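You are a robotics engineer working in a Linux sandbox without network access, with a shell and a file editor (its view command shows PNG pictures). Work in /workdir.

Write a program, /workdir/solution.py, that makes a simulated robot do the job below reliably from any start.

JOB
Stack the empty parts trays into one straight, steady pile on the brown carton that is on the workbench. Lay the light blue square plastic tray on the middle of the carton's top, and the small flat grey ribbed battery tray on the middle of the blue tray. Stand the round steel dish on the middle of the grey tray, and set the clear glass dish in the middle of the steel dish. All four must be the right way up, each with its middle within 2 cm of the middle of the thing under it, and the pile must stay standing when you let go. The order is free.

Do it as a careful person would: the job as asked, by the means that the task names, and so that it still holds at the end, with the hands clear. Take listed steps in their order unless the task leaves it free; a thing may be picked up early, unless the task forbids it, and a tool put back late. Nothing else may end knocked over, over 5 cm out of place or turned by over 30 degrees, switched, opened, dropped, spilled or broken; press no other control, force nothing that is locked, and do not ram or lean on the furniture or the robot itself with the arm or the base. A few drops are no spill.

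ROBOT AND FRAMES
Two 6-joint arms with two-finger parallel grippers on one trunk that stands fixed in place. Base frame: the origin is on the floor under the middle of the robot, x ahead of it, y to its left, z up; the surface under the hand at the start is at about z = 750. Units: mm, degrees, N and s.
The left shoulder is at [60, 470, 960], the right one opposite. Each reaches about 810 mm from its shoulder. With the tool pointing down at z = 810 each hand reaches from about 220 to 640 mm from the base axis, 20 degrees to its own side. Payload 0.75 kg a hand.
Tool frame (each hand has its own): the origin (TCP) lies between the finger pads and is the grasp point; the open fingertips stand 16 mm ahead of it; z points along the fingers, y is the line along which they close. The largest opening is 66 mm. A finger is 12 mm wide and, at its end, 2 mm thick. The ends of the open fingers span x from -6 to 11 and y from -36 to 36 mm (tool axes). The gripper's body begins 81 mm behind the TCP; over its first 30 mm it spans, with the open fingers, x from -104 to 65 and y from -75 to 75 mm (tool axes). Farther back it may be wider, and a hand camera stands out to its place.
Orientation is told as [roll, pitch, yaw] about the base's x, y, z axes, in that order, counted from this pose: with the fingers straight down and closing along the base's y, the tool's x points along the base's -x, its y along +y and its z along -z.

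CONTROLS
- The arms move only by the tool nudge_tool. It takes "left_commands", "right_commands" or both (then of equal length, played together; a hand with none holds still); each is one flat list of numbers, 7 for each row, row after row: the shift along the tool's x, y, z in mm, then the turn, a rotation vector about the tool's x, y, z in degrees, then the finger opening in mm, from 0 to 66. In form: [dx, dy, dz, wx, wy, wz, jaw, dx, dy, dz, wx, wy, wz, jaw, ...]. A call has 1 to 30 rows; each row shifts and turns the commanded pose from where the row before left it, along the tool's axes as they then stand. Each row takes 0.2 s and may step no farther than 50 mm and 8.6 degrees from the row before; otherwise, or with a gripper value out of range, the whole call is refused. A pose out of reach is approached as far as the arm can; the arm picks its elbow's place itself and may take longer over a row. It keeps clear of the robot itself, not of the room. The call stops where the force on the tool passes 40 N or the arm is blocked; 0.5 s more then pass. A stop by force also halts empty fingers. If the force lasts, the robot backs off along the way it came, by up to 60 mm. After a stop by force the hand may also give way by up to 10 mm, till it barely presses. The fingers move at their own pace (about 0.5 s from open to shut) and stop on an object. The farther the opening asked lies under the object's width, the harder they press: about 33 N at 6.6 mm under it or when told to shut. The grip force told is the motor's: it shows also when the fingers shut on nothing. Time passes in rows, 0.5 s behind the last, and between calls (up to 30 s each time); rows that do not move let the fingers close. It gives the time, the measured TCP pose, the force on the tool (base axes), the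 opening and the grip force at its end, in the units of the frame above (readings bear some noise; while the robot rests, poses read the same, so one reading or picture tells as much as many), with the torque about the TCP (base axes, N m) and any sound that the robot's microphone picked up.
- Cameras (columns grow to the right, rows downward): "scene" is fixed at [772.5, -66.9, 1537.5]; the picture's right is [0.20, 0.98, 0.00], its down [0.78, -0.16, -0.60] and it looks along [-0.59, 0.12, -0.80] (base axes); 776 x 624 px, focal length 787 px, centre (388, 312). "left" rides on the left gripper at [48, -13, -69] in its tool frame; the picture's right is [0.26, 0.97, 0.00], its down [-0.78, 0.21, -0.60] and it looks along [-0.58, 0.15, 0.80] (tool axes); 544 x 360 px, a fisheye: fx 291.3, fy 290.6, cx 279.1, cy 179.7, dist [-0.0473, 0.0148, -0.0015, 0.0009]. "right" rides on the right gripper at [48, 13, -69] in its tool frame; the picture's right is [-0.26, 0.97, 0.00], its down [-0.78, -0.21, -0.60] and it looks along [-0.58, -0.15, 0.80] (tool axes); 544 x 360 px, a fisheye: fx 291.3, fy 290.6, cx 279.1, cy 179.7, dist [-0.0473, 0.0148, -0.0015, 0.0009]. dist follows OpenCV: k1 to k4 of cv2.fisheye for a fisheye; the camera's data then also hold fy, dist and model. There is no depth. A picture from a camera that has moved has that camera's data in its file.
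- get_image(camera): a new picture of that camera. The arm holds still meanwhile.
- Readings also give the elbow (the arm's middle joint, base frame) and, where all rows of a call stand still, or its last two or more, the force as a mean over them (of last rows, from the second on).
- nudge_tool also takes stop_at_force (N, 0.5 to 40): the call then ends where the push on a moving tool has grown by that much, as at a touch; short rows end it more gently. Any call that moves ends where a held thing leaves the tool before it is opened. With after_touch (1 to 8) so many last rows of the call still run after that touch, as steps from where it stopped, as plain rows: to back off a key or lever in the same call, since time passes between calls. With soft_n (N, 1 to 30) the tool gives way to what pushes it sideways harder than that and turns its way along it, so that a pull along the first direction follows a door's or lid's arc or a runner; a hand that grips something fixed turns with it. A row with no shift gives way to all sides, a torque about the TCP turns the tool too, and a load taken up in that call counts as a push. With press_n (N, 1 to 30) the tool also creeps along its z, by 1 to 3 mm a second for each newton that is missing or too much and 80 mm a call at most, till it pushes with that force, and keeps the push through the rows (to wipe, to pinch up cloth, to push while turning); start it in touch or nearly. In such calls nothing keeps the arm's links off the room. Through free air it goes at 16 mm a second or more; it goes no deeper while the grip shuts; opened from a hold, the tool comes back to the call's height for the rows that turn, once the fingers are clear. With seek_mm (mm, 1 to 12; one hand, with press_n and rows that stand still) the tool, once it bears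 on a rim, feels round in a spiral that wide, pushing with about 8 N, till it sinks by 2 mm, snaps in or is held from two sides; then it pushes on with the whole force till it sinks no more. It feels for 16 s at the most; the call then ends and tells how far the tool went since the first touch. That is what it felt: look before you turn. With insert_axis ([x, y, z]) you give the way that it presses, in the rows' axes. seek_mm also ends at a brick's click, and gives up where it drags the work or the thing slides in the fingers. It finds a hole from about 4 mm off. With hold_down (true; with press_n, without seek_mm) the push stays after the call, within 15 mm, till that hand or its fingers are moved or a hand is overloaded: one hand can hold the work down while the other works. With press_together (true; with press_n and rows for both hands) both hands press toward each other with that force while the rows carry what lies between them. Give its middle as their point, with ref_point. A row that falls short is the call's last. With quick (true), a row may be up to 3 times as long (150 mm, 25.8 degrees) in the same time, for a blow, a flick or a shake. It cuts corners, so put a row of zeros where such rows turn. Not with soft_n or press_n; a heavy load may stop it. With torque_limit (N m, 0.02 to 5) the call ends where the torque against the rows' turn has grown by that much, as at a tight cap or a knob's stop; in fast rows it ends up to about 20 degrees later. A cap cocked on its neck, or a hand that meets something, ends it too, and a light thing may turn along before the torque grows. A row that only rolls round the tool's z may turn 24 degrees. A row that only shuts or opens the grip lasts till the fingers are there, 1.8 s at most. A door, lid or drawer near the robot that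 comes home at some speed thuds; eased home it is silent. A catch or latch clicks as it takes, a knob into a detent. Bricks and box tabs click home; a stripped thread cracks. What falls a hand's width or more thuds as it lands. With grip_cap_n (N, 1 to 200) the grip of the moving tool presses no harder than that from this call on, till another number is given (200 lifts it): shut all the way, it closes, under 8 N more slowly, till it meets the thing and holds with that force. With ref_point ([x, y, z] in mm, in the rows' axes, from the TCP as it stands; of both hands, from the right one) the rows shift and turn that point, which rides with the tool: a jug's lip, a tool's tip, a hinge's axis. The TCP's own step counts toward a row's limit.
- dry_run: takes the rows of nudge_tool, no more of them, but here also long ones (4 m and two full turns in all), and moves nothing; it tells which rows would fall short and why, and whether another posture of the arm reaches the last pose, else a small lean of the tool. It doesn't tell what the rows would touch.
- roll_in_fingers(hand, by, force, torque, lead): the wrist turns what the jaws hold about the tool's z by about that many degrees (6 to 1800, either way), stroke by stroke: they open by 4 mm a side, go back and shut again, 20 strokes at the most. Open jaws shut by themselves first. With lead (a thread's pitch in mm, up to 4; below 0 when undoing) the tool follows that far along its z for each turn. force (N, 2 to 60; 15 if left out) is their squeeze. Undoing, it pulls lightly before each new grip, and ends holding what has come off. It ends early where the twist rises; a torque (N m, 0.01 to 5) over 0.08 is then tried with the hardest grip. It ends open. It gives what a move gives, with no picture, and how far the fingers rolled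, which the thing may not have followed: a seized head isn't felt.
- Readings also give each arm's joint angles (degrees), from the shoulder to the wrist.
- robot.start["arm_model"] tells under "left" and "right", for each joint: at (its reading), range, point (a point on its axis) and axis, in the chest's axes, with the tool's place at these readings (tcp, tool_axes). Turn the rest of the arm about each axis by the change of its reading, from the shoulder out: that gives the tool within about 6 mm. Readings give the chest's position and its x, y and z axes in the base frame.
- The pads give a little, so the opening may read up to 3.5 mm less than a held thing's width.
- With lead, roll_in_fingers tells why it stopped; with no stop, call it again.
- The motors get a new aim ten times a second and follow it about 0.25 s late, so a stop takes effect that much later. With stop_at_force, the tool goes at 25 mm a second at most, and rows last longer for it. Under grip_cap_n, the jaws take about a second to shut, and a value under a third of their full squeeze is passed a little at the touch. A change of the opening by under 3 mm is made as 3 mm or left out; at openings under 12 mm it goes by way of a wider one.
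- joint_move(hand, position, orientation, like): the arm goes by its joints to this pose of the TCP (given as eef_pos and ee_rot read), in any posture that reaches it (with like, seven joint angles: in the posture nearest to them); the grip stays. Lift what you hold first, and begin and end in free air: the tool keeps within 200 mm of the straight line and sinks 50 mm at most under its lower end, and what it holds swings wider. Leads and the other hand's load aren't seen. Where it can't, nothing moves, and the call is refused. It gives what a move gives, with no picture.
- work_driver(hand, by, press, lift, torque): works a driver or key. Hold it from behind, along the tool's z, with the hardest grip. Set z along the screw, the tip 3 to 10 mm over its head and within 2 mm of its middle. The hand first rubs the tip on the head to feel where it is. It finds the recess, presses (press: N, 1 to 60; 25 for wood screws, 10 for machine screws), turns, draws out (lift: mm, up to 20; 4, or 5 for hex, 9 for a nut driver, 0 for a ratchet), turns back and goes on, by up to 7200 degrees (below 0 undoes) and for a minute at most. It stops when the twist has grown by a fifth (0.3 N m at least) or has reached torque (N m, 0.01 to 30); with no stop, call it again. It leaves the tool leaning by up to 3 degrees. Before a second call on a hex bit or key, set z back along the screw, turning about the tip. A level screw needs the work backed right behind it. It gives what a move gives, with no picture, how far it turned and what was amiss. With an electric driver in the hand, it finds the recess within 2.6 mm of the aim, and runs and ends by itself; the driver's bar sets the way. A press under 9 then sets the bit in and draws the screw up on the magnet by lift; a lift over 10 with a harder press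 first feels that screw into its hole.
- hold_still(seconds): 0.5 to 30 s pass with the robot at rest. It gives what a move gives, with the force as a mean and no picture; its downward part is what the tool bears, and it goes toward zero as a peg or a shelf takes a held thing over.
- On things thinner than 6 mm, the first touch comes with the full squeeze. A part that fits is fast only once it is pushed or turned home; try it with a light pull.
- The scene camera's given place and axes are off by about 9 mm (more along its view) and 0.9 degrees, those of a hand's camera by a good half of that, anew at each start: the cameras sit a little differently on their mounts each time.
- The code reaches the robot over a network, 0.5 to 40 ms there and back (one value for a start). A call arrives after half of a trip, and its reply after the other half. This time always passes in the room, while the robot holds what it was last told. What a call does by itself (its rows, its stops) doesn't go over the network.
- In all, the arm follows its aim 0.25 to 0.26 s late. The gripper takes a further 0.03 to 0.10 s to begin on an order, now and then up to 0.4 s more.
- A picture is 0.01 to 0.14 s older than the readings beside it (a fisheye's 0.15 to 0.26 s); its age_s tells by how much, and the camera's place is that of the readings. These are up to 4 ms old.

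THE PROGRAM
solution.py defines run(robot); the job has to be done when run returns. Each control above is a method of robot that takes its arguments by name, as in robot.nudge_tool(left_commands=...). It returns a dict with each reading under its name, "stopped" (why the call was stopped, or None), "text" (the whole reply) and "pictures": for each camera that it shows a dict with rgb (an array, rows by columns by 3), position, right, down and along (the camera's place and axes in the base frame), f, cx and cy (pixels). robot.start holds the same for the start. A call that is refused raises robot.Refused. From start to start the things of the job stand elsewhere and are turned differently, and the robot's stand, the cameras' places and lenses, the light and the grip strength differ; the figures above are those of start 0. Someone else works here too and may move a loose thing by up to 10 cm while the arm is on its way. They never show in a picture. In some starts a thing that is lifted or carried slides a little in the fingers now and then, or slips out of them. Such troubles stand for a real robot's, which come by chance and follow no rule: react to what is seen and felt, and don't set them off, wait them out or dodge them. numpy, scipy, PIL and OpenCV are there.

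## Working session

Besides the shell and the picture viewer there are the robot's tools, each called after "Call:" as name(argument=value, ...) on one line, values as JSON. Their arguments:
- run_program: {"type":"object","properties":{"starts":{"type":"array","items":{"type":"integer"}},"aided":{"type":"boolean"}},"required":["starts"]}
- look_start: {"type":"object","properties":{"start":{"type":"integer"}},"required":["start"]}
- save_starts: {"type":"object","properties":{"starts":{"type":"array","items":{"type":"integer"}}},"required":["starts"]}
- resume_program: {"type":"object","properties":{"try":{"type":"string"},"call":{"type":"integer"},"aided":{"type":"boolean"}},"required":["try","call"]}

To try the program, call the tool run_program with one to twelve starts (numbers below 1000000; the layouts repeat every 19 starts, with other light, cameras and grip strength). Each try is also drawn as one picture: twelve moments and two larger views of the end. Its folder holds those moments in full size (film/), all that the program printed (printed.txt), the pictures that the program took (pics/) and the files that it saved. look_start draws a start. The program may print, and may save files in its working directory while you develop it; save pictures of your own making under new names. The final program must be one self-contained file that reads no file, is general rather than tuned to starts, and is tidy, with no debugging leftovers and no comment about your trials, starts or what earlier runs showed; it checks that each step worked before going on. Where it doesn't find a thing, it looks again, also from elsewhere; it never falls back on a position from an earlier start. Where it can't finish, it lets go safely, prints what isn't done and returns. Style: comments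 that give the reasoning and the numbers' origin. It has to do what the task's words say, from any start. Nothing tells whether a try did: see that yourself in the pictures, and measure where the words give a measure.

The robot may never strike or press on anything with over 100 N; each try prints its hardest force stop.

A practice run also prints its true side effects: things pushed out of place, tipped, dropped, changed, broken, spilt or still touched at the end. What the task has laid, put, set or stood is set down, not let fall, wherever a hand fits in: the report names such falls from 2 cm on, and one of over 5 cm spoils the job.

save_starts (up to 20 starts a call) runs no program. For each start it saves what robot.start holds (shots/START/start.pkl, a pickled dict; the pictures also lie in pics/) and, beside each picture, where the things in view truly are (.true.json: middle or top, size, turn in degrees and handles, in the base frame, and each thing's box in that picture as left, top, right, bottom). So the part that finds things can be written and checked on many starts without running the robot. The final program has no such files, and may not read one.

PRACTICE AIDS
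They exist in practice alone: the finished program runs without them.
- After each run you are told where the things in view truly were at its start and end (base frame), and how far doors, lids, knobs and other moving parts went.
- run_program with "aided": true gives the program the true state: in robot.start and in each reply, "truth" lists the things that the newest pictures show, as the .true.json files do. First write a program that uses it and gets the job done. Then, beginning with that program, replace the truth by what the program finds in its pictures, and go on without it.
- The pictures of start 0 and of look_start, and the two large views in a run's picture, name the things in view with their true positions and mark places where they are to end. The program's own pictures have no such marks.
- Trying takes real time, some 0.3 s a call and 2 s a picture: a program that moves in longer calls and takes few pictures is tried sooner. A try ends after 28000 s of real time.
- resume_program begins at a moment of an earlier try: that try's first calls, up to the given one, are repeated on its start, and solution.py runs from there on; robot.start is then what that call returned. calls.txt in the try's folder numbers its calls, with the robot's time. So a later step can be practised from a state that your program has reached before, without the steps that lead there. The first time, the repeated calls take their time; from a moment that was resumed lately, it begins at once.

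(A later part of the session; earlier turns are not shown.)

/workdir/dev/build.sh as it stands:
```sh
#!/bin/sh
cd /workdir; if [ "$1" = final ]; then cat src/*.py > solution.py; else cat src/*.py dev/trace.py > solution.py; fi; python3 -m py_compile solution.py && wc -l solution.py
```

```bash
cd /workdir && sh dev/build.sh && wc -l src/* solution.py && cat src/10_geometry.py src/20_things.py
```

```text
1236 solution.py
    67 src/10_geometry.py
   133 src/20_things.py
   218 src/30_vision.py
   169 src/40_arm.py
    86 src/50_plan.py
   478 src/60_job.py
  1236 solution.py
  2387 total
import copy
import itertools
from collections import namedtuple

import cv2
import numpy as np
from scipy.spatial.transform import Rotation

BENCH = 750.0
DOWN = np.diag([-1.0, 1.0, -1.0])


class Trouble(Exception):
    """A step did not work out; the message says what was seen or felt."""


def turn(vector):
    return Rotation.from_rotvec(vector, degrees=True).as_matrix()


def turn_of(R):
    return Rotation.from_matrix(R).as_rotvec(degrees=True)


def wrap(angle, period=360):
    return (angle + period / 2) % period - period / 2


class Pose:
    def __init__(self, R, p):
        self.R, self.p = np.array(R, float), np.array(p, float)

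    def __matmul__(self, other):
        return Pose(self.R @ other.R, self.R @ other.p + self.p)

    def __call__(self, points):
        return np.asarray(points) @ self.R.T + self.p

    def inv(self):
        return Pose(self.R.T, -self.R.T @ self.p)

    def moved(self, step):
        """Shifted by step[:3] and turned about its own origin by step[3:], in outer axes."""
        return Pose(turn(step[3:]) @ self.R if len(step) > 3 else self.R, self.p + step[:3])

    def raised(self, height):
        return self.moved([0, 0, height])

    def minus(self, other):
        return np.r_[self.p - other.p, turn_of(self.R @ other.R.T)]

    def beside(self, other):
        return np.linalg.norm(self.p[:2] - other.p[:2])

    @property
    def yaw(self):
        return np.degrees(np.arctan2(self.R[1, 0] - self.R[0, 1], self.R[0, 0] + self.R[1, 1]))

    @property
    def tilt(self):
        return np.degrees(np.arccos(np.clip(self.R[2, 2], -1, 1)))


def level(x, y, z, yaw=0):
    return Pose(turn([0, 0, yaw]), [x, y, z])


ANY, BLUER, DARKER, LINE = range(4)


def segment(a, b, look=ANY, step=3):
    a, b = np.array(a, float), np.array(b, float)
    length = np.linalg.norm(b - a)
    n = max(2, round(length / step))
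    points = a + (b - a) * ((np.arange(n) + 1) / (n + 1))[:, None]
    return np.column_stack([points, np.tile((b - a) / length, (n, 1)), np.full(n, look)])


def circle(radius, z, look=ANY, n=90):
    a = np.arange(n) * 2 * np.pi / n
    c, s, one = np.cos(a), np.sin(a), np.ones(n)
    return np.column_stack([radius * c, radius * s, z * one, -s, c, 0 * one, look * one])


def corners(hx, hy):
    return [(hx, -hy), (hx, hy), (-hx, hy), (-hx, -hy)]


def rectangle(hx, hy, z, look=ANY, step=3):
    c = corners(hx, hy)
    return np.vstack([segment((*c[i - 1], z), (*c[i], z), look, step) for i in range(4)])


def box_edges(eye, half, heights, look):
    c = corners(*half)
    facing = [eye[0] > half[0], eye[1] > half[1], eye[0] < -half[0], eye[1] < -half[1]]
    z = [0 if facing[i] else heights[i % 2] for i in range(4)]
    outline = [segment((*c[i], z[i]), (*c[(i + 1) % 4], z[i]), look) for i in range(4)]
    outline += [segment((*c[i], z[i - 1]), (*c[i], z[i]), look) for i in range(4) if abs(z[i] - z[i - 1]) > 10]
    creases = [segment((*c[i], heights[i % 2]), (*c[(i + 1) % 4], heights[i % 2])) for i in range(4) if facing[i]]
    return outline, creases


Grip = namedtuple('Grip', 'walls back slope tip depth opening shut width')


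class Thing:
    round = False
    under = None
    blur = 0.5
    sure = 0.48

    def __str__(self):
        return self.name

    @property
    def radius(self):
        return self.half[0] if self.round else np.hypot(*self.half)

    def body(self, pose):
        if self.round:
            outline = circle(self.half[0], 0, n=24)[:, :2]
        else:
            outline = [*corners(*self.half), *rectangle(*self.half, 0, step=15)[:, :2]]
        return pose([(x, y, z) for x, y in outline for z in (0, self.height)])

    def gap(self, pose, points):
        """How far each point lies outside the thing, sideways or above."""
        q = pose.inv()(points)
        side = np.hypot(q[:, 0], q[:, 1]) - self.half[0] if self.round else (np.abs(q[:, :2]) - self.half).max(1)
        return np.maximum(side, q[:, 2] - self.height)


class Carton(Thing):
    name, half, height, seat = 'carton', (55, 75), 50, 50
    top = rectangle(55, 75, 50, step=1.5)
    blueness = (-0.7, 0.02)

    def edges(self, eye, piled):
        outline, creases = box_edges(eye, self.half, (50, 50), ANY)
        return np.vstack(outline + creases)


class BlueTray(Thing):
    name, half, height, seat = 'blue tray', (52, 45), 14, 8.5
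    top = np.vstack([rectangle(52, 45, 14, step=1.5), rectangle(48, 41, 14, step=1.5)])
    blueness = (0.2, 1.2)
    sure = 0.62
    grip = Grip({0: 43, 90: 50, 180: 43, 270: 50}, 0, 0, 10.5, 5, 22, 0, (1.2, 6))

    def edges(self, eye, piled):
        outline, _ = box_edges(eye, (51.8, 44.8), (13.8, 13.8), BLUER)
        return np.vstack(outline + [rectangle(48, 41, 13.8, DARKER, 5)])


class GreyTray(Thing):
    name, half, height, seat = 'grey tray', (32, 42), 8, 8
    top = np.vstack([segment((-32, y, 8), (32, y, 8), step=1.5) for y in (-41, -20.5, 0, 20.5, 41)]
                    + [segment((x, -42, 8), (x, 42, 8), step=1) for x in (-32, 32)])
    blueness = (0.12, 0.9)
    sure = 0.58
    grip = Grip({0: 0, 180: 0}, 15, 0, 5, 5, 60, 30, (38, 45))

    def edges(self, eye, piled):
        outline, _ = box_edges(eye, self.half, (3, 8), ANY if piled else BLUER)
        ribs = [y + np.sign(eye[1] - y) for y in (-20.5, 0, 20.5)]
        return np.vstack(outline + [segment((-32, y, 8), (32, y, 8), step=6) for y in ribs])


class SteelDish(Thing):
    name, half, height, seat, round = 'steel dish', (45, 45), 25, 14.5, True
    top = circle(44.5, 25, n=180)
    blueness = (0.07, 1.2)
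    grip = Grip({yaw: 42.5 for yaw in range(0, 360, 15)}, 0, 18.5, 10, 15, 26, 0, (0.25, 5))

    def edges(self, eye, piled):
        return circle(45, 25, ANY if piled else BLUER)


class GlassDish(Thing):
    name, half, height, seat, round = 'glass dish', (42, 42), 32, None, True
    top = circle(41, 32, n=180)
    blueness = (-0.3, 0.28)
    blur = 1
    grip = Grip({yaw: 40.5 for yaw in range(0, 360, 15)}, 0, 2, 19, 13, 26, 0, (1, 6))

    def edges(self, eye, piled):
        return circle(40.5, 32, LINE)


class Reel(Thing):
    name, half, height, round = 'wire reel', (36, 36), 40, True


ORDER = CARTON, BLUE, GREY, STEEL, GLASS = Carton(), BlueTray(), GreyTray(), SteelDish(), GlassDish()
REEL = Reel()
for lower, upper in zip(ORDER, ORDER[1:]):
    upper.under = lower
```

```bash
cd /workdir && cat src/30_vision.py
```

```text
WORKSPACE = np.array([[150, -560], [690, 560]])


def camera_of(picture):
    axes = np.column_stack([picture['right'], picture['down'], picture['along']])
    return Pose(Rotation.from_matrix(axes).as_matrix(), picture['position'])


def tints(colours):
    """Lightness, blueness and greenness as logarithms, so that exposure and colour cast only add to them."""
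    r, g, b = np.moveaxis(np.log(colours), -1, 0)
    return np.stack([(r + g + b) / 3, b - r, g - (r + b) / 2], -1)


class View:
    def __init__(self, picture, camera, wood=(0, 0, 0)):
        self.rgb = cv2.GaussianBlur(picture['rgb'].astype(np.float32) + 16, (0, 0), 0.7)
        self.camera = camera
        self.f = np.array([picture['f'], picture.get('fy', picture['f'])])
        self.c = np.array([picture['cx'], picture['cy']])
        self.dist = picture['dist'] if picture.get('model') == 'fisheye' else None
        self.hidden = np.zeros(self.rgb.shape[:2], np.uint8)
        self.wood = wood

    def project(self, points):
        q = (points - self.camera.p) @ self.camera.R
        if self.dist is None:
            return self.c + self.f * q[..., :2] / np.maximum(q[..., 2:], 1)
        r = np.hypot(q[..., :1], q[..., 1:2]) + 1e-9
        a = np.arctan2(r, q[..., 2:])
        return self.c + self.f * q[..., :2] / r * a * np.polyval([*self.dist[::-1], 1], a * a)

    def colours(self, px):
        px = px.astype(np.float32)
        return cv2.remap(self.rgb, px[..., 0], px[..., 1], cv2.INTER_LINEAR, borderMode=cv2.BORDER_REPLICATE)

    def free(self, px):
        h, w = self.hidden.shape
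        ij = np.round(px).astype(int)
        inner = np.clip(ij, 3, [w - 4, h - 4])
        return (ij == inner).all(-1) & (self.hidden[inner[..., 1], inner[..., 0]] == 0)

    def tints_at(self, points):
        px = self.project(points)
        return tints(self.colours(px[None])[0])[self.free(px)]

    def without(self, *bodies):
        """A copy in which whatever lies behind these convex point sets is left out."""
        view = copy.copy(self)
        view.hidden = self.hidden.copy()
        for points in bodies:
            hull = cv2.convexHull(np.clip(self.project(points), -3000, 3000).astype(np.int32))
            cv2.fillConvexPoly(view.hidden, hull, 1)
            cv2.polylines(view.hidden, [hull], True, 1, 7)
        return view

    def bench_tint(self):
        seen = self.tints_at(np.array([(x, y, BENCH) for x in range(250, 650, 8) for y in range(-450, 450, 8)]))
        return np.median(seen[seen[:, 0] >= np.median(seen[:, 0]) - 0.3], axis=0)


def edge_peaks(view, px, normal, look, reach):
    k = np.arange(-reach - 4, reach + 4.1, 0.5)
    at = px[:, None] + k[None, :, None] * normal[:, None]
    profile = view.colours(at)
    slope = ((profile[:, 2:] - profile[:, :-2]) / cv2.blur(profile, (21, 1))[:, 1:-1])[:, 6:-6]
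    bluer = slope[..., 2] - slope[..., 0]
    light, blue, _ = np.moveaxis(tints(profile), -1, 0)
    brown_outside = np.clip((0.5 + view.wood[1] - blue[:, :-14]) / 0.2, 0, 1)
    left, right = light[:, :-14], light[:, 14:]
    line = (np.minimum(left, right) + (left + right) / 2) / 2 - light[:, 7:-7]
    response = np.choose(look.astype(int)[:, None], [np.sqrt((slope ** 2).mean(2) + bluer ** 2),
                                                     1.5 * bluer * brown_outside, -slope.mean(2), 0.5 * line])
    a, b, c = response[:, :-2], response[:, 1:-1], response[:, 2:]
    peak = (b > a) & (b >= c) & (b > 0) & view.free(at[:, 8:-8])
    where = k[8:-8] + 0.25 * (a - c) / np.minimum(a - 2 * b + c, -1e-6) * peak
    return where, peak * b ** 2 / (b ** 2 + 0.06 ** 2)


Belief = namedtuple('Belief', 'pose weight')
Fit = namedtuple('Fit', 'pose weight score seen surprise')


def believe(pose, sigma, frame=None):
    frame = frame or level(*pose.p)
    G = np.block([[frame.R, np.radians(np.cross(frame.R.T, pose.p - frame.p)).T], [np.zeros((3, 3)), frame.R]]) * sigma
    return Belief(pose, np.linalg.inv(G @ G.T))


def loosened(weight, sigma):
    return np.linalg.inv(np.linalg.inv(weight) + np.diag(sigma) ** 2)


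def spread(weight):
    """The standard deviation of the position in its least certain horizontal direction."""
    return np.sqrt(np.linalg.eigvalsh(np.linalg.inv(weight)[:2, :2]).max())


def fit(view, edges, blur, belief, pose, reaches):
    for reach in reaches:
        model = edges(pose.inv()(view.camera.p))
        free = view.free(view.project(pose(model[:, :3])))
        if free.sum() < 12:
            return Fit(pose, belief.weight, 0, 0, 0)
        points, along, look = pose(model[free, :3]), model[free, 3:6] @ pose.R.T, model[free, 6]
        px = view.project(points)
        normal = (view.project(points + 0.1 * along) - px)[:, ::-1] * [1, -1]
        normal /= np.linalg.norm(normal, axis=1, keepdims=True) + 1e-9
        where, strength = edge_peaks(view, px, normal, look, reach)
        by_shift = np.column_stack([((view.project(points + 0.1 * e) - px) * normal).sum(1) * 10 for e in np.eye(3)])
        J = np.hstack([by_shift, np.radians(np.cross(points - pose.p, by_shift))])
        slack = blur * np.linalg.norm(by_shift, axis=1)
        pull = belief.weight @ belief.pose.minus(pose)
        step = np.zeros(6)
        for part in np.linspace(0.6, 0.35, 8):
            spread = np.hypot(part * reach, slack / 2)
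            w = strength ** 2 * np.exp(-0.5 * ((where - (J @ step)[:, None]) / spread[:, None]) ** 2)
            total = w.sum(1)
            trust = total / (total + 0.15) * 25 / len(model) / ((part * reach) ** 2 / 2 + slack ** 2)
            weight = J.T @ (J * trust[:, None]) + belief.weight
            step = np.linalg.solve(weight, J.T @ (trust * (w * where).sum(1) / (total + 1e-9)) + pull)
        pose = pose.moved(step)
    miss = (where - (J @ step)[:, None]) / np.hypot(0.9, slack / 2)[:, None]
    change = pose.minus(belief.pose)
    return Fit(pose, weight, (strength * np.exp(-0.5 * miss ** 2)).max(1).mean(), free.mean(),
               change @ belief.weight @ change)


def quality(found):
    return found.score * found.seen ** 0.35


def track(view, thing, belief, piled=False, starts=()):
    """The best fit close to a believed pose; further fits begin at the poses in starts."""
    def edges(eye):
        return thing.edges(eye, piled)
    fits = [fit(view, edges, thing.blur, belief, belief.pose, (5, 4, 3))]
    fits += [fit(view, edges, thing.blur, belief, start, (14, 8, 5, 3, 3)) for start in (belief.pose, *starts)]
    return max(fits, key=lambda found: quality(found) - 0.008 * min(found.surprise, 15))


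def around(pose, distance):
    return [pose.moved((distance * x, distance * y, 0)) for x, y in ((1, 0), (-1, 0), (0, 1), (0, -1))]


def likely_poses(view, thing, z, region=WORKSPACE, count=6):
    xs, ys = (np.arange(low - thing.radius, high + thing.radius, 1.5) for low, high in np.transpose(region))
    px = view.project(np.stack(np.broadcast_arrays(xs[:, None], ys[None], z + thing.height), -1))
    gx, gy = np.gradient(tints(view.colours(px))[..., :2] * view.free(px)[..., None], axis=(0, 1))
    inner = cv2.erode(view.free(px).astype(np.uint8), None)
    xx, yy, xy = ((a * b).sum(2) * inner for a, b in ((gx, gx), (gy, gy), (gx, gy)))
    field = np.dstack([xx - yy, 2 * xy]) / (xx + yy + 0.04 ** 2)[..., None]
    field = cv2.GaussianBlur(field, (0, 0), 1)[::2, ::2].astype(np.float32)
    yaws = np.arange(0, 1 if thing.round else 180, 5)
    half = int(thing.radius / 3) + 2
    match = []
    for yaw in yaws:
        R = turn([0, 0, yaw])
        cells, along = np.round(thing.top[:, :3] @ R[:2].T / 3).astype(int) + half, thing.top[:, 3:6] @ R[:2].T
        template = np.zeros((2 * half + 1, 2 * half + 1, 2), np.float32)
        np.add.at(template, tuple(cells.T), np.c_[along[:, 1] ** 2 - along[:, 0] ** 2, -2 * along.prod(1)])
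        match.append(sum(cv2.filter2D(field[..., c], -1, template[..., c], borderType=cv2.BORDER_CONSTANT)
                         for c in (0, 1)))
    match = np.array(match)[:, half:-half, half:-half]
    for _ in range(count):
        a, i, j = np.unravel_index(match.argmax(), match.shape)
        yield level(xs[2 * (i + half)], ys[2 * (j + half)], z, yaws[a])
        match[np.abs(wrap(yaws - yaws[a], 180)) < 30, max(0, i - 4):i + 5, max(0, j - 4):j + 5] = -np.inf


def has_its_colour(view, thing, pose):
    grid = np.mgrid[-1:1:19j, -1:1:19j].reshape(2, -1).T * thing.half * (0.6 if thing.round else 0.9)
    inside = view.tints_at(pose(np.c_[grid, np.full(len(grid), thing.height)]))
    if len(inside) < 15:
        return False
    light, blue, green = np.median(inside, axis=0)
    if thing is GLASS:
        rim = view.tints_at(pose(np.vstack([circle(r, thing.height)[:, :3] for r in range(36, 47, 2)])))
        if len(rim) and rim[:, 0].mean() < light - 0.45:
            return False
    if light > 5.52 and thing in (BLUE, STEEL):
        return True
    return thing.blueness[0] < blue - view.wood[1] < thing.blueness[1] and abs(green - view.wood[2]) < 0.14


def search(view, thing, z, guesses, piled=False, load=()):
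    """The plausible fits of the thing near these poses, best first; load is what stands on it, in its own frame."""
    def attempt(pose, reach):
        tilt = 0.7 if thing is GLASS else 3
        for reaches in ((reach, 8, 5), (3, 2)):
            belief = believe(level(*pose.p[:2], z, pose.yaw), (12, 12, 8, tilt, tilt, 6))
            rest = view.without(*(pose(body) for body in load))
            found = fit(rest, lambda eye: thing.edges(eye, piled), thing.blur, belief, pose, reaches)
            pose = found.pose
        return found

    def plausible(found):
        rest = view.without(*(found.pose(body) for body in load))
        return found.seen > 0.4 and found.pose.tilt < 12 and (piled or has_its_colour(rest, thing, found.pose))

    fits = list(filter(plausible, (attempt(pose, reach) for pose in guesses for reach in (8, 20))))
    if fits:
        best = max(fits, key=quality).pose
        best = level(*best.p, best.yaw)
        ray = 0.06 * (best.p - view.camera.p)
        fits += filter(plausible, (attempt(pose, 10) for pose in (best, *around(best, 7), best.moved(ray), best.moved(-ray))))
    return [found for found in fits if found.score > 0.35]


def is_bare(view, centre, radius):
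    points = np.vstack([circle(r, 0, n=int(r * 2))[:, :3] for r in np.arange(3, radius, 3)]) + centre
    seen = view.tints_at(points)
    if len(seen) < 0.8 * len(points):
        return False
    odd = (np.abs(seen[:, 1:] - view.wood[1:]) > [0.22, 0.1]).any(1) | (seen[:, 0] < np.median(seen[:, 0]) - 0.45)
    return odd.mean() < 0.01
```

```bash
cd /workdir && cat src/40_arm.py src/50_plan.py
```

```text
MOUNT = {side: Pose(Rotation.from_matrix(np.transpose([[0.256 * s, 0.967, 0], [-0.775, 0.205 * s, -0.598],
                                                       [-0.578, 0.153 * s, 0.802]])).as_matrix(),
                    [47.5, -12.7 * s, -69.3])
         for side, s in (('left', 1), ('right', -1))}
TIP_NEAR, TIP_FAR, TIP_BACK = (8.5, 0, 15.3), (-1.4, 0, 15.3), (8.5, 1.7, 15.3)
BACK_EDGE, FAR_EDGE = (14.3, 14.8, -14), (-15.4, 3.9, -24)
FINGER_WEDGE = [TIP_NEAR, TIP_FAR, TIP_BACK, BACK_EDGE, FAR_EDGE, (18, 25, -34), (16, 2, -34), (-28, 6, -60)]
FINGER_ROOT = [(x, y, z) for x, z in ((22, -31), (29, -40), (28, -56), (0, -60)) for y in (1, 14, 27)]
HAND_BODY = ([(x, y, -81) for x in (-35, 35) for y in (-75, -40, 0, 40, 75)]
             + [(x, y, -81) for x in (-104, 65) for y in (-30, 30)] + [(48, 0, -60), (40, 0, -140)])
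REACH = 578


def on_finger(points, opening, side):
    return (np.array(points, float) + [0, opening / 2, 0]) * [1, side, 1]


class Arm:
    JOINTS = [0, 1, 3, 4, 5, 6]
    LAG = np.array([[-0.2, -1.8, -0.4, 0.05, -0.35, -0.3], [0.1, 0.65, 0.5, 0.35, 0.2, 0.1]])

    def __init__(self, robot, side):
        self.robot, self.side = robot, side
        self.sign = 1 if side == 'left' else -1
        model = robot.start['arm_model'][side]
        chest = Pose(np.transpose(robot.start['chest axes']), robot.start['chest position'])
        self.home = np.array(model['at'])[self.JOINTS]
        self.points = chest(np.array(model['point'])[self.JOINTS])
        self.axes = np.array(model['axis'])[self.JOINTS] @ chest.R.T
        self.axes /= np.linalg.norm(self.axes, axis=1, keepdims=True)
        self.home_tool = chest @ Pose(Rotation.from_matrix(np.transpose(model['tool_axes'])).as_matrix(), model['tcp'])
        self.shoulder = self.points[1]
        self.links = np.linalg.norm(np.diff([*self.points[[1, 2, 4]], self.home_tool.p], axis=0), axis=1)
        self.lag = self.LAG.copy()
        self.bias = np.zeros(6)
        J = self.forward(self.home)[1]
        self.bias_cov = np.linalg.inv(np.diag(1 / np.array([1.5, 1.5, 1.5, 3, 2, 3.5]) ** 2) + J[:3].T @ J[:3] / 6 ** 2)
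        self.read(robot.start)
        self.command = self.forward(self.q)[0]
        self.jaw = 66
        self.mount = self.find_mount(robot.start['pictures'][side])
        self.wood = np.zeros(3)
        self.wood = self.view(robot.start['pictures'][side]).bench_tint()

    def forward(self, q):
        so_far, points, axes = Pose(np.eye(3), np.zeros(3)), [], []
        for point, axis, angle in zip(self.points, self.axes, q - self.home):
            points.append(so_far(point))
            axes.append(so_far.R @ axis)
            R = turn(axis * angle)
            so_far = so_far @ Pose(R, point - R @ point)
        tool = so_far @ self.home_tool
        return tool, np.hstack([np.radians(np.cross(axes, tool.p - points)), axes]).T

    def inverse(self, pose, q):
        for _ in range(40):
            tool, J = self.forward(q)
            error = pose.minus(tool)
            if np.abs(error).max() < 0.01:
                break
            step = np.linalg.solve(J.T @ J + 0.01 * np.eye(6), J.T @ error)
            q = q + step * min(1, 15 / np.abs(step).max())
        return q

    def wrist(self, tool):
        """The wrist's centre as seen from the shoulder."""
        return tool.p - self.links[2] * tool.R[:, 2] - self.shoulder

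    def azimuth(self, point):
        return np.degrees(np.arctan2(*(point - self.shoulder)[1::-1]))

    def posture(self, tool):
        """Distance from shoulder to wrist, and the forearm's roll, the wrist's bend and the hand's spin."""
        wrist = self.wrist(tool)
        distance = np.linalg.norm(wrist)
        upper, fore, _ = self.links
        droop = np.arccos(np.clip((fore ** 2 + distance ** 2 - upper ** 2) / (2 * fore * distance), -1, 1))
        forearm = Rotation.from_euler('ZY', [np.arctan2(wrist[1], wrist[0]), droop - np.arcsin(wrist[2] / distance)])
        hand = Rotation.from_matrix(tool.R[:, ::-1] * [1, 1, -1])
        return (distance, *(forearm.inv() * hand).as_euler('XYX', degrees=True))

    def within_reach(self, tool):
        wrist = self.wrist(tool)
        return tool.moved(wrist * min(0, (REACH + 10) / np.linalg.norm(wrist) - 1))

    def read(self, reply):
        R = Rotation.from_euler('xyz', reply[self.side + '_ee_rot'], degrees=True).as_matrix() @ DOWN
        joints = np.array(reply[self.side + '_joint angles'])[self.JOINTS]
        self.q = self.inverse(Pose(R, reply[self.side + '_eef_pos']), joints)
        self.opening = reply[self.side + '_width']

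    @property
    def tool(self):
        return self.forward(self.q + self.bias)[0]

    def send(self, pose, jaw=None, speed=120, rest=1):
        self.jaw = self.jaw if jaw is None else jaw
        shift, spin = pose.p - self.command.p, turn_of(self.command.R.T @ pose.R)
        n = int(max(1, np.ceil(np.linalg.norm(shift) / (0.2 * speed)), np.ceil(np.linalg.norm(spin) / 6)))
        rows = [[*(self.command.R @ turn(spin * i / n)).T @ shift / n, *spin / n, self.jaw] for i in range(n)]
        rows += [[0] * 6 + [self.jaw]] * rest
        for i in range(0, len(rows), 30):
            flat = [float(v) for row in rows[i:i + 30] for v in row]
            reply = self.robot.nudge_tool(**{self.side + '_commands': flat})
            self.read(reply)
            if reply['stopped']:
                self.command = self.forward(self.q)[0]
                raise Trouble(f"the {self.side} arm was stopped: {reply['stopped']}")
        self.command = pose

    def move(self, pose, jaw=None, speed=120, within=None, touching=False):
        pose = self.within_reach(pose)
        goal = self.inverse(pose, self.q + self.bias) - self.bias
        aim, joints, way = self.inverse(self.command, self.q), np.arange(6), np.full(6, -1)
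        for _ in range(5 if within else 1):
            start, error, before = self.q, goal - self.q, way
            way = (error > 0).astype(int)
            fresh = np.where(way == before, aim + error, goal + self.lag[way, joints])
            aim = np.where(np.abs(error) > [0.04, 0.05, 0.08, 0.15, 0.15, 0.3], fresh, aim)
            self.send(self.forward(aim)[0], jaw, speed)
            if not touching:
                lag = np.clip(aim - self.q, self.LAG[way, joints] - 0.9, self.LAG[way, joints] + 0.9)
                self.lag[way, joints] += 0.5 * (lag - self.lag[way, joints]) * (np.abs(self.q - start) > 0.8)
                aim = self.q + np.clip(aim - self.q, self.LAG[0] - 1.3, self.LAG[1] + 1.3)
                self.command = self.forward(aim)[0]
            if within and np.linalg.norm(self.tool.p - pose.p) < within:
                break

    def set_jaw(self, jaw):
        self.send(self.command, jaw, rest=4)

    def relax(self):
        """Takes the spring load out of the joints by commanding the very pose that they have."""
        self.send(self.forward(self.q)[0], speed=40)

    def view(self, picture):
        tool = self.tool
        fingers = [tool(on_finger(part, self.opening, s)) for part in (FINGER_WEDGE, FINGER_ROOT) for s in (1, -1)]
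        return View(picture, tool @ self.mount, self.wood).without(*fingers)

    def look(self):
        picture = self.robot.get_image(camera=self.side)['pictures'][self.side]
        self.q = self.inverse(camera_of(picture) @ MOUNT[self.side].inv(), self.q)
        return self.view(picture)

    def find_mount(self, picture):
        lines = (TIP_BACK, BACK_EDGE), (TIP_NEAR, TIP_FAR), (TIP_FAR, FAR_EDGE)
        edges = np.vstack([segment(*on_finger(line, self.opening, s), step=1.5) for line in lines for s in (1, -1)])
        view, belief = View(picture, MOUNT[self.side]), believe(level(0, 0, 0), (6, 6, 6, 0.4, 0.4, 0.4))
        fits = [fit(view, lambda eye: edges, 0.3, belief, level(*start), (24, 12, 6, 3, 2))
                for start in itertools.product((-6, 6), repeat=3)]
        return max(fits, key=lambda f: f.score).pose.inv() @ MOUNT[self.side]

    def learn_level(self, view, found, z, yaw=None):
        tool, J = self.forward(self.q + self.bias)
        n = 3 if yaw is None else 4
        H = np.vstack([J[2] + np.radians(np.cross(J[3:].T, found.pose.p - tool.p))[:, 2], J[3:]])[:n]
        error = level(*found.pose.p[:2], z, found.pose.yaw if yaw is None else yaw).minus(found.pose)[2:2 + n]
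        cov = self.bias_cov + 0.15 ** 2 * np.eye(6)
        noise = (np.linalg.inv(found.weight)[2:, 2:] + np.diag([1.5, 0.5, 0.5, 1.5]) ** 2)[:n, :n]
        noise *= max(1, error @ np.linalg.solve(H @ cov @ H.T + noise, error) / 12)
        gain = cov @ H.T @ np.linalg.inv(H @ cov @ H.T + noise)
        self.bias = self.bias + gain @ error
        self.bias_cov = cov - gain @ H @ cov
        view.camera = self.tool @ self.mount
        pose = self.tool @ tool.inv() @ found.pose
        return level(*pose.p[:2], z, pose.yaw)


LEANS = (5, 14, 22, 29, 35, 41, 47)
PLATFORM_FRONT, PLATFORM_TOP = 185, 850

Plan = namedtuple('Plan', 'cost arm grasp way_out goal')
NO_PLAN = Plan(np.inf, None, None, None, None)


def grasp_pose(thing, arm, lean, wall):
    """The tool's pose in the thing's frame, and the direction along the wall in which the fingers come and go."""
    grip, side = thing.grip, level(0, 0, 0, wall)
    roll = turn([arm.sign * grip.slope, 0, 0])
    R = roll @ turn([0, -lean, 0]) @ DOWN
    p = [-grip.back, -arm.sign * grip.walls[wall], 0] - R @ [3.5, 0, 15.3 - grip.depth / 2]
    p[2] = grip.tip - min((R @ TIP_NEAR)[2], (R @ TIP_FAR)[2])
    return side @ Pose(R, p), side.R @ roll[:, 2]


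def wrist_is_free(roll, bend, spin):
    return abs(roll) < 100 and bend > 18 and abs(spin) < 150


def strain(arm, tool):
    distance, roll, bend, spin = arm.posture(tool)
    if distance > REACH or not wrist_is_free(roll, bend, spin):
        return np.inf
    return (max(0, distance - 500) / 55) ** 2 + (max(0, 40 - bend) / 15) ** 2 + (roll / 80) ** 2 + (spin / 110) ** 2


def crowding(tool, opening, obstacles):
    points = tool(np.vstack([HAND_BODY, *(on_finger(FINGER_WEDGE + FINGER_ROOT, opening, s) for s in (1, -1))]))
    gaps = [np.maximum(points[:, 0] - PLATFORM_FRONT, points[:, 2] - PLATFORM_TOP), points[:len(HAND_BODY), 2] - BENCH - 10]
    gap = np.concatenate(gaps + [thing.gap(pose, points) for thing, pose in obstacles]).min()
    return np.inf if gap < 3 else (max(0, 25 - gap) / 10) ** 2


def grasp_cost(arm, thing, pose, grasp, where):
    cost = strain(arm, pose @ grasp)
    if cost == np.inf:
        return cost
    beside = [(other, at) for other, at in where.items() if other is not thing and at.beside(pose) > 40]
    return (cost + strain(arm, (pose @ grasp).raised(50))) / 2 + crowding(pose @ grasp, thing.grip.opening, beside)


def easy_way(arm, first, last):
    """Whether the straight way between two tool poses keeps the wrist bent and its joints in range."""
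    height = max(first.p[2], last.p[2]) + 40
    first, last = (tool.raised(height - tool.p[2]) for tool in (first, last))
    return all(wrist_is_free(*arm.posture(first.moved(part * last.minus(first)))[1:]) for part in (0.2, 0.4, 0.6, 0.8))


def distaste(arm, grasp, failed):
    """A grasp like one that has failed costs more, so that the same mishap is not repeated for ever."""
    return sum(0.7 for plan in failed if plan.arm is arm and np.linalg.norm(plan.grasp.minus(grasp)[3:]) < 25)


def best_plan(arms, thing, start, goals, where, failed=()):
    """The cheapest way to take the thing from start to one of the goals, given as (pose, extra cost)."""
    plans = []
    for (arm, handicap), lean in itertools.product(arms.items(), LEANS):
        picks = [(grasp_cost(arm, thing, start, grasp, where) + distaste(arm, grasp, failed), grasp, way_out)
                 for grasp, way_out in (grasp_pose(thing, arm, lean, wall) for wall in thing.grip.walls)]
        plans += [Plan(cost + grasp_cost(arm, thing, goal, grasp, where) + extra + handicap + (lean / 28) ** 2,
                       arm, grasp, way_out, goal)
                  for cost, grasp, way_out in sorted(picks, key=lambda pick: pick[0])[:3] if cost < np.inf
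                  for goal, extra in goals]
    for plan in sorted(plans, key=lambda plan: plan.cost):
        if plan.cost < np.inf and easy_way(plan.arm, start @ plan.grasp, plan.goal @ plan.grasp):
            return plan
    return NO_PLAN


def seats(thing, under):
    """The poses in which the thing sits on the middle of the one under it, which has the pose given."""
    yaws = (under.yaw + 90, under.yaw - 90) if thing is GREY else under.yaw + np.arange(0, 360, 15)
    return [level(*under.p[:2], under.p[2] + thing.under.seat, yaw) for yaw in yaws]


def look_pose(arm, point, distance, swing):
    for lean in (10, 20, 30, 40):
        R = turn([0, 0, arm.azimuth(point) + swing * arm.sign]) @ turn([0, -lean, 0]) @ DOWN
        tool = Pose(R, point - R @ (arm.mount.p + distance * np.array([-0.4, 0.1 * arm.sign, 0.91])))
        if np.linalg.norm(arm.wrist(tool)) < REACH - 15:
            break
    return tool
```

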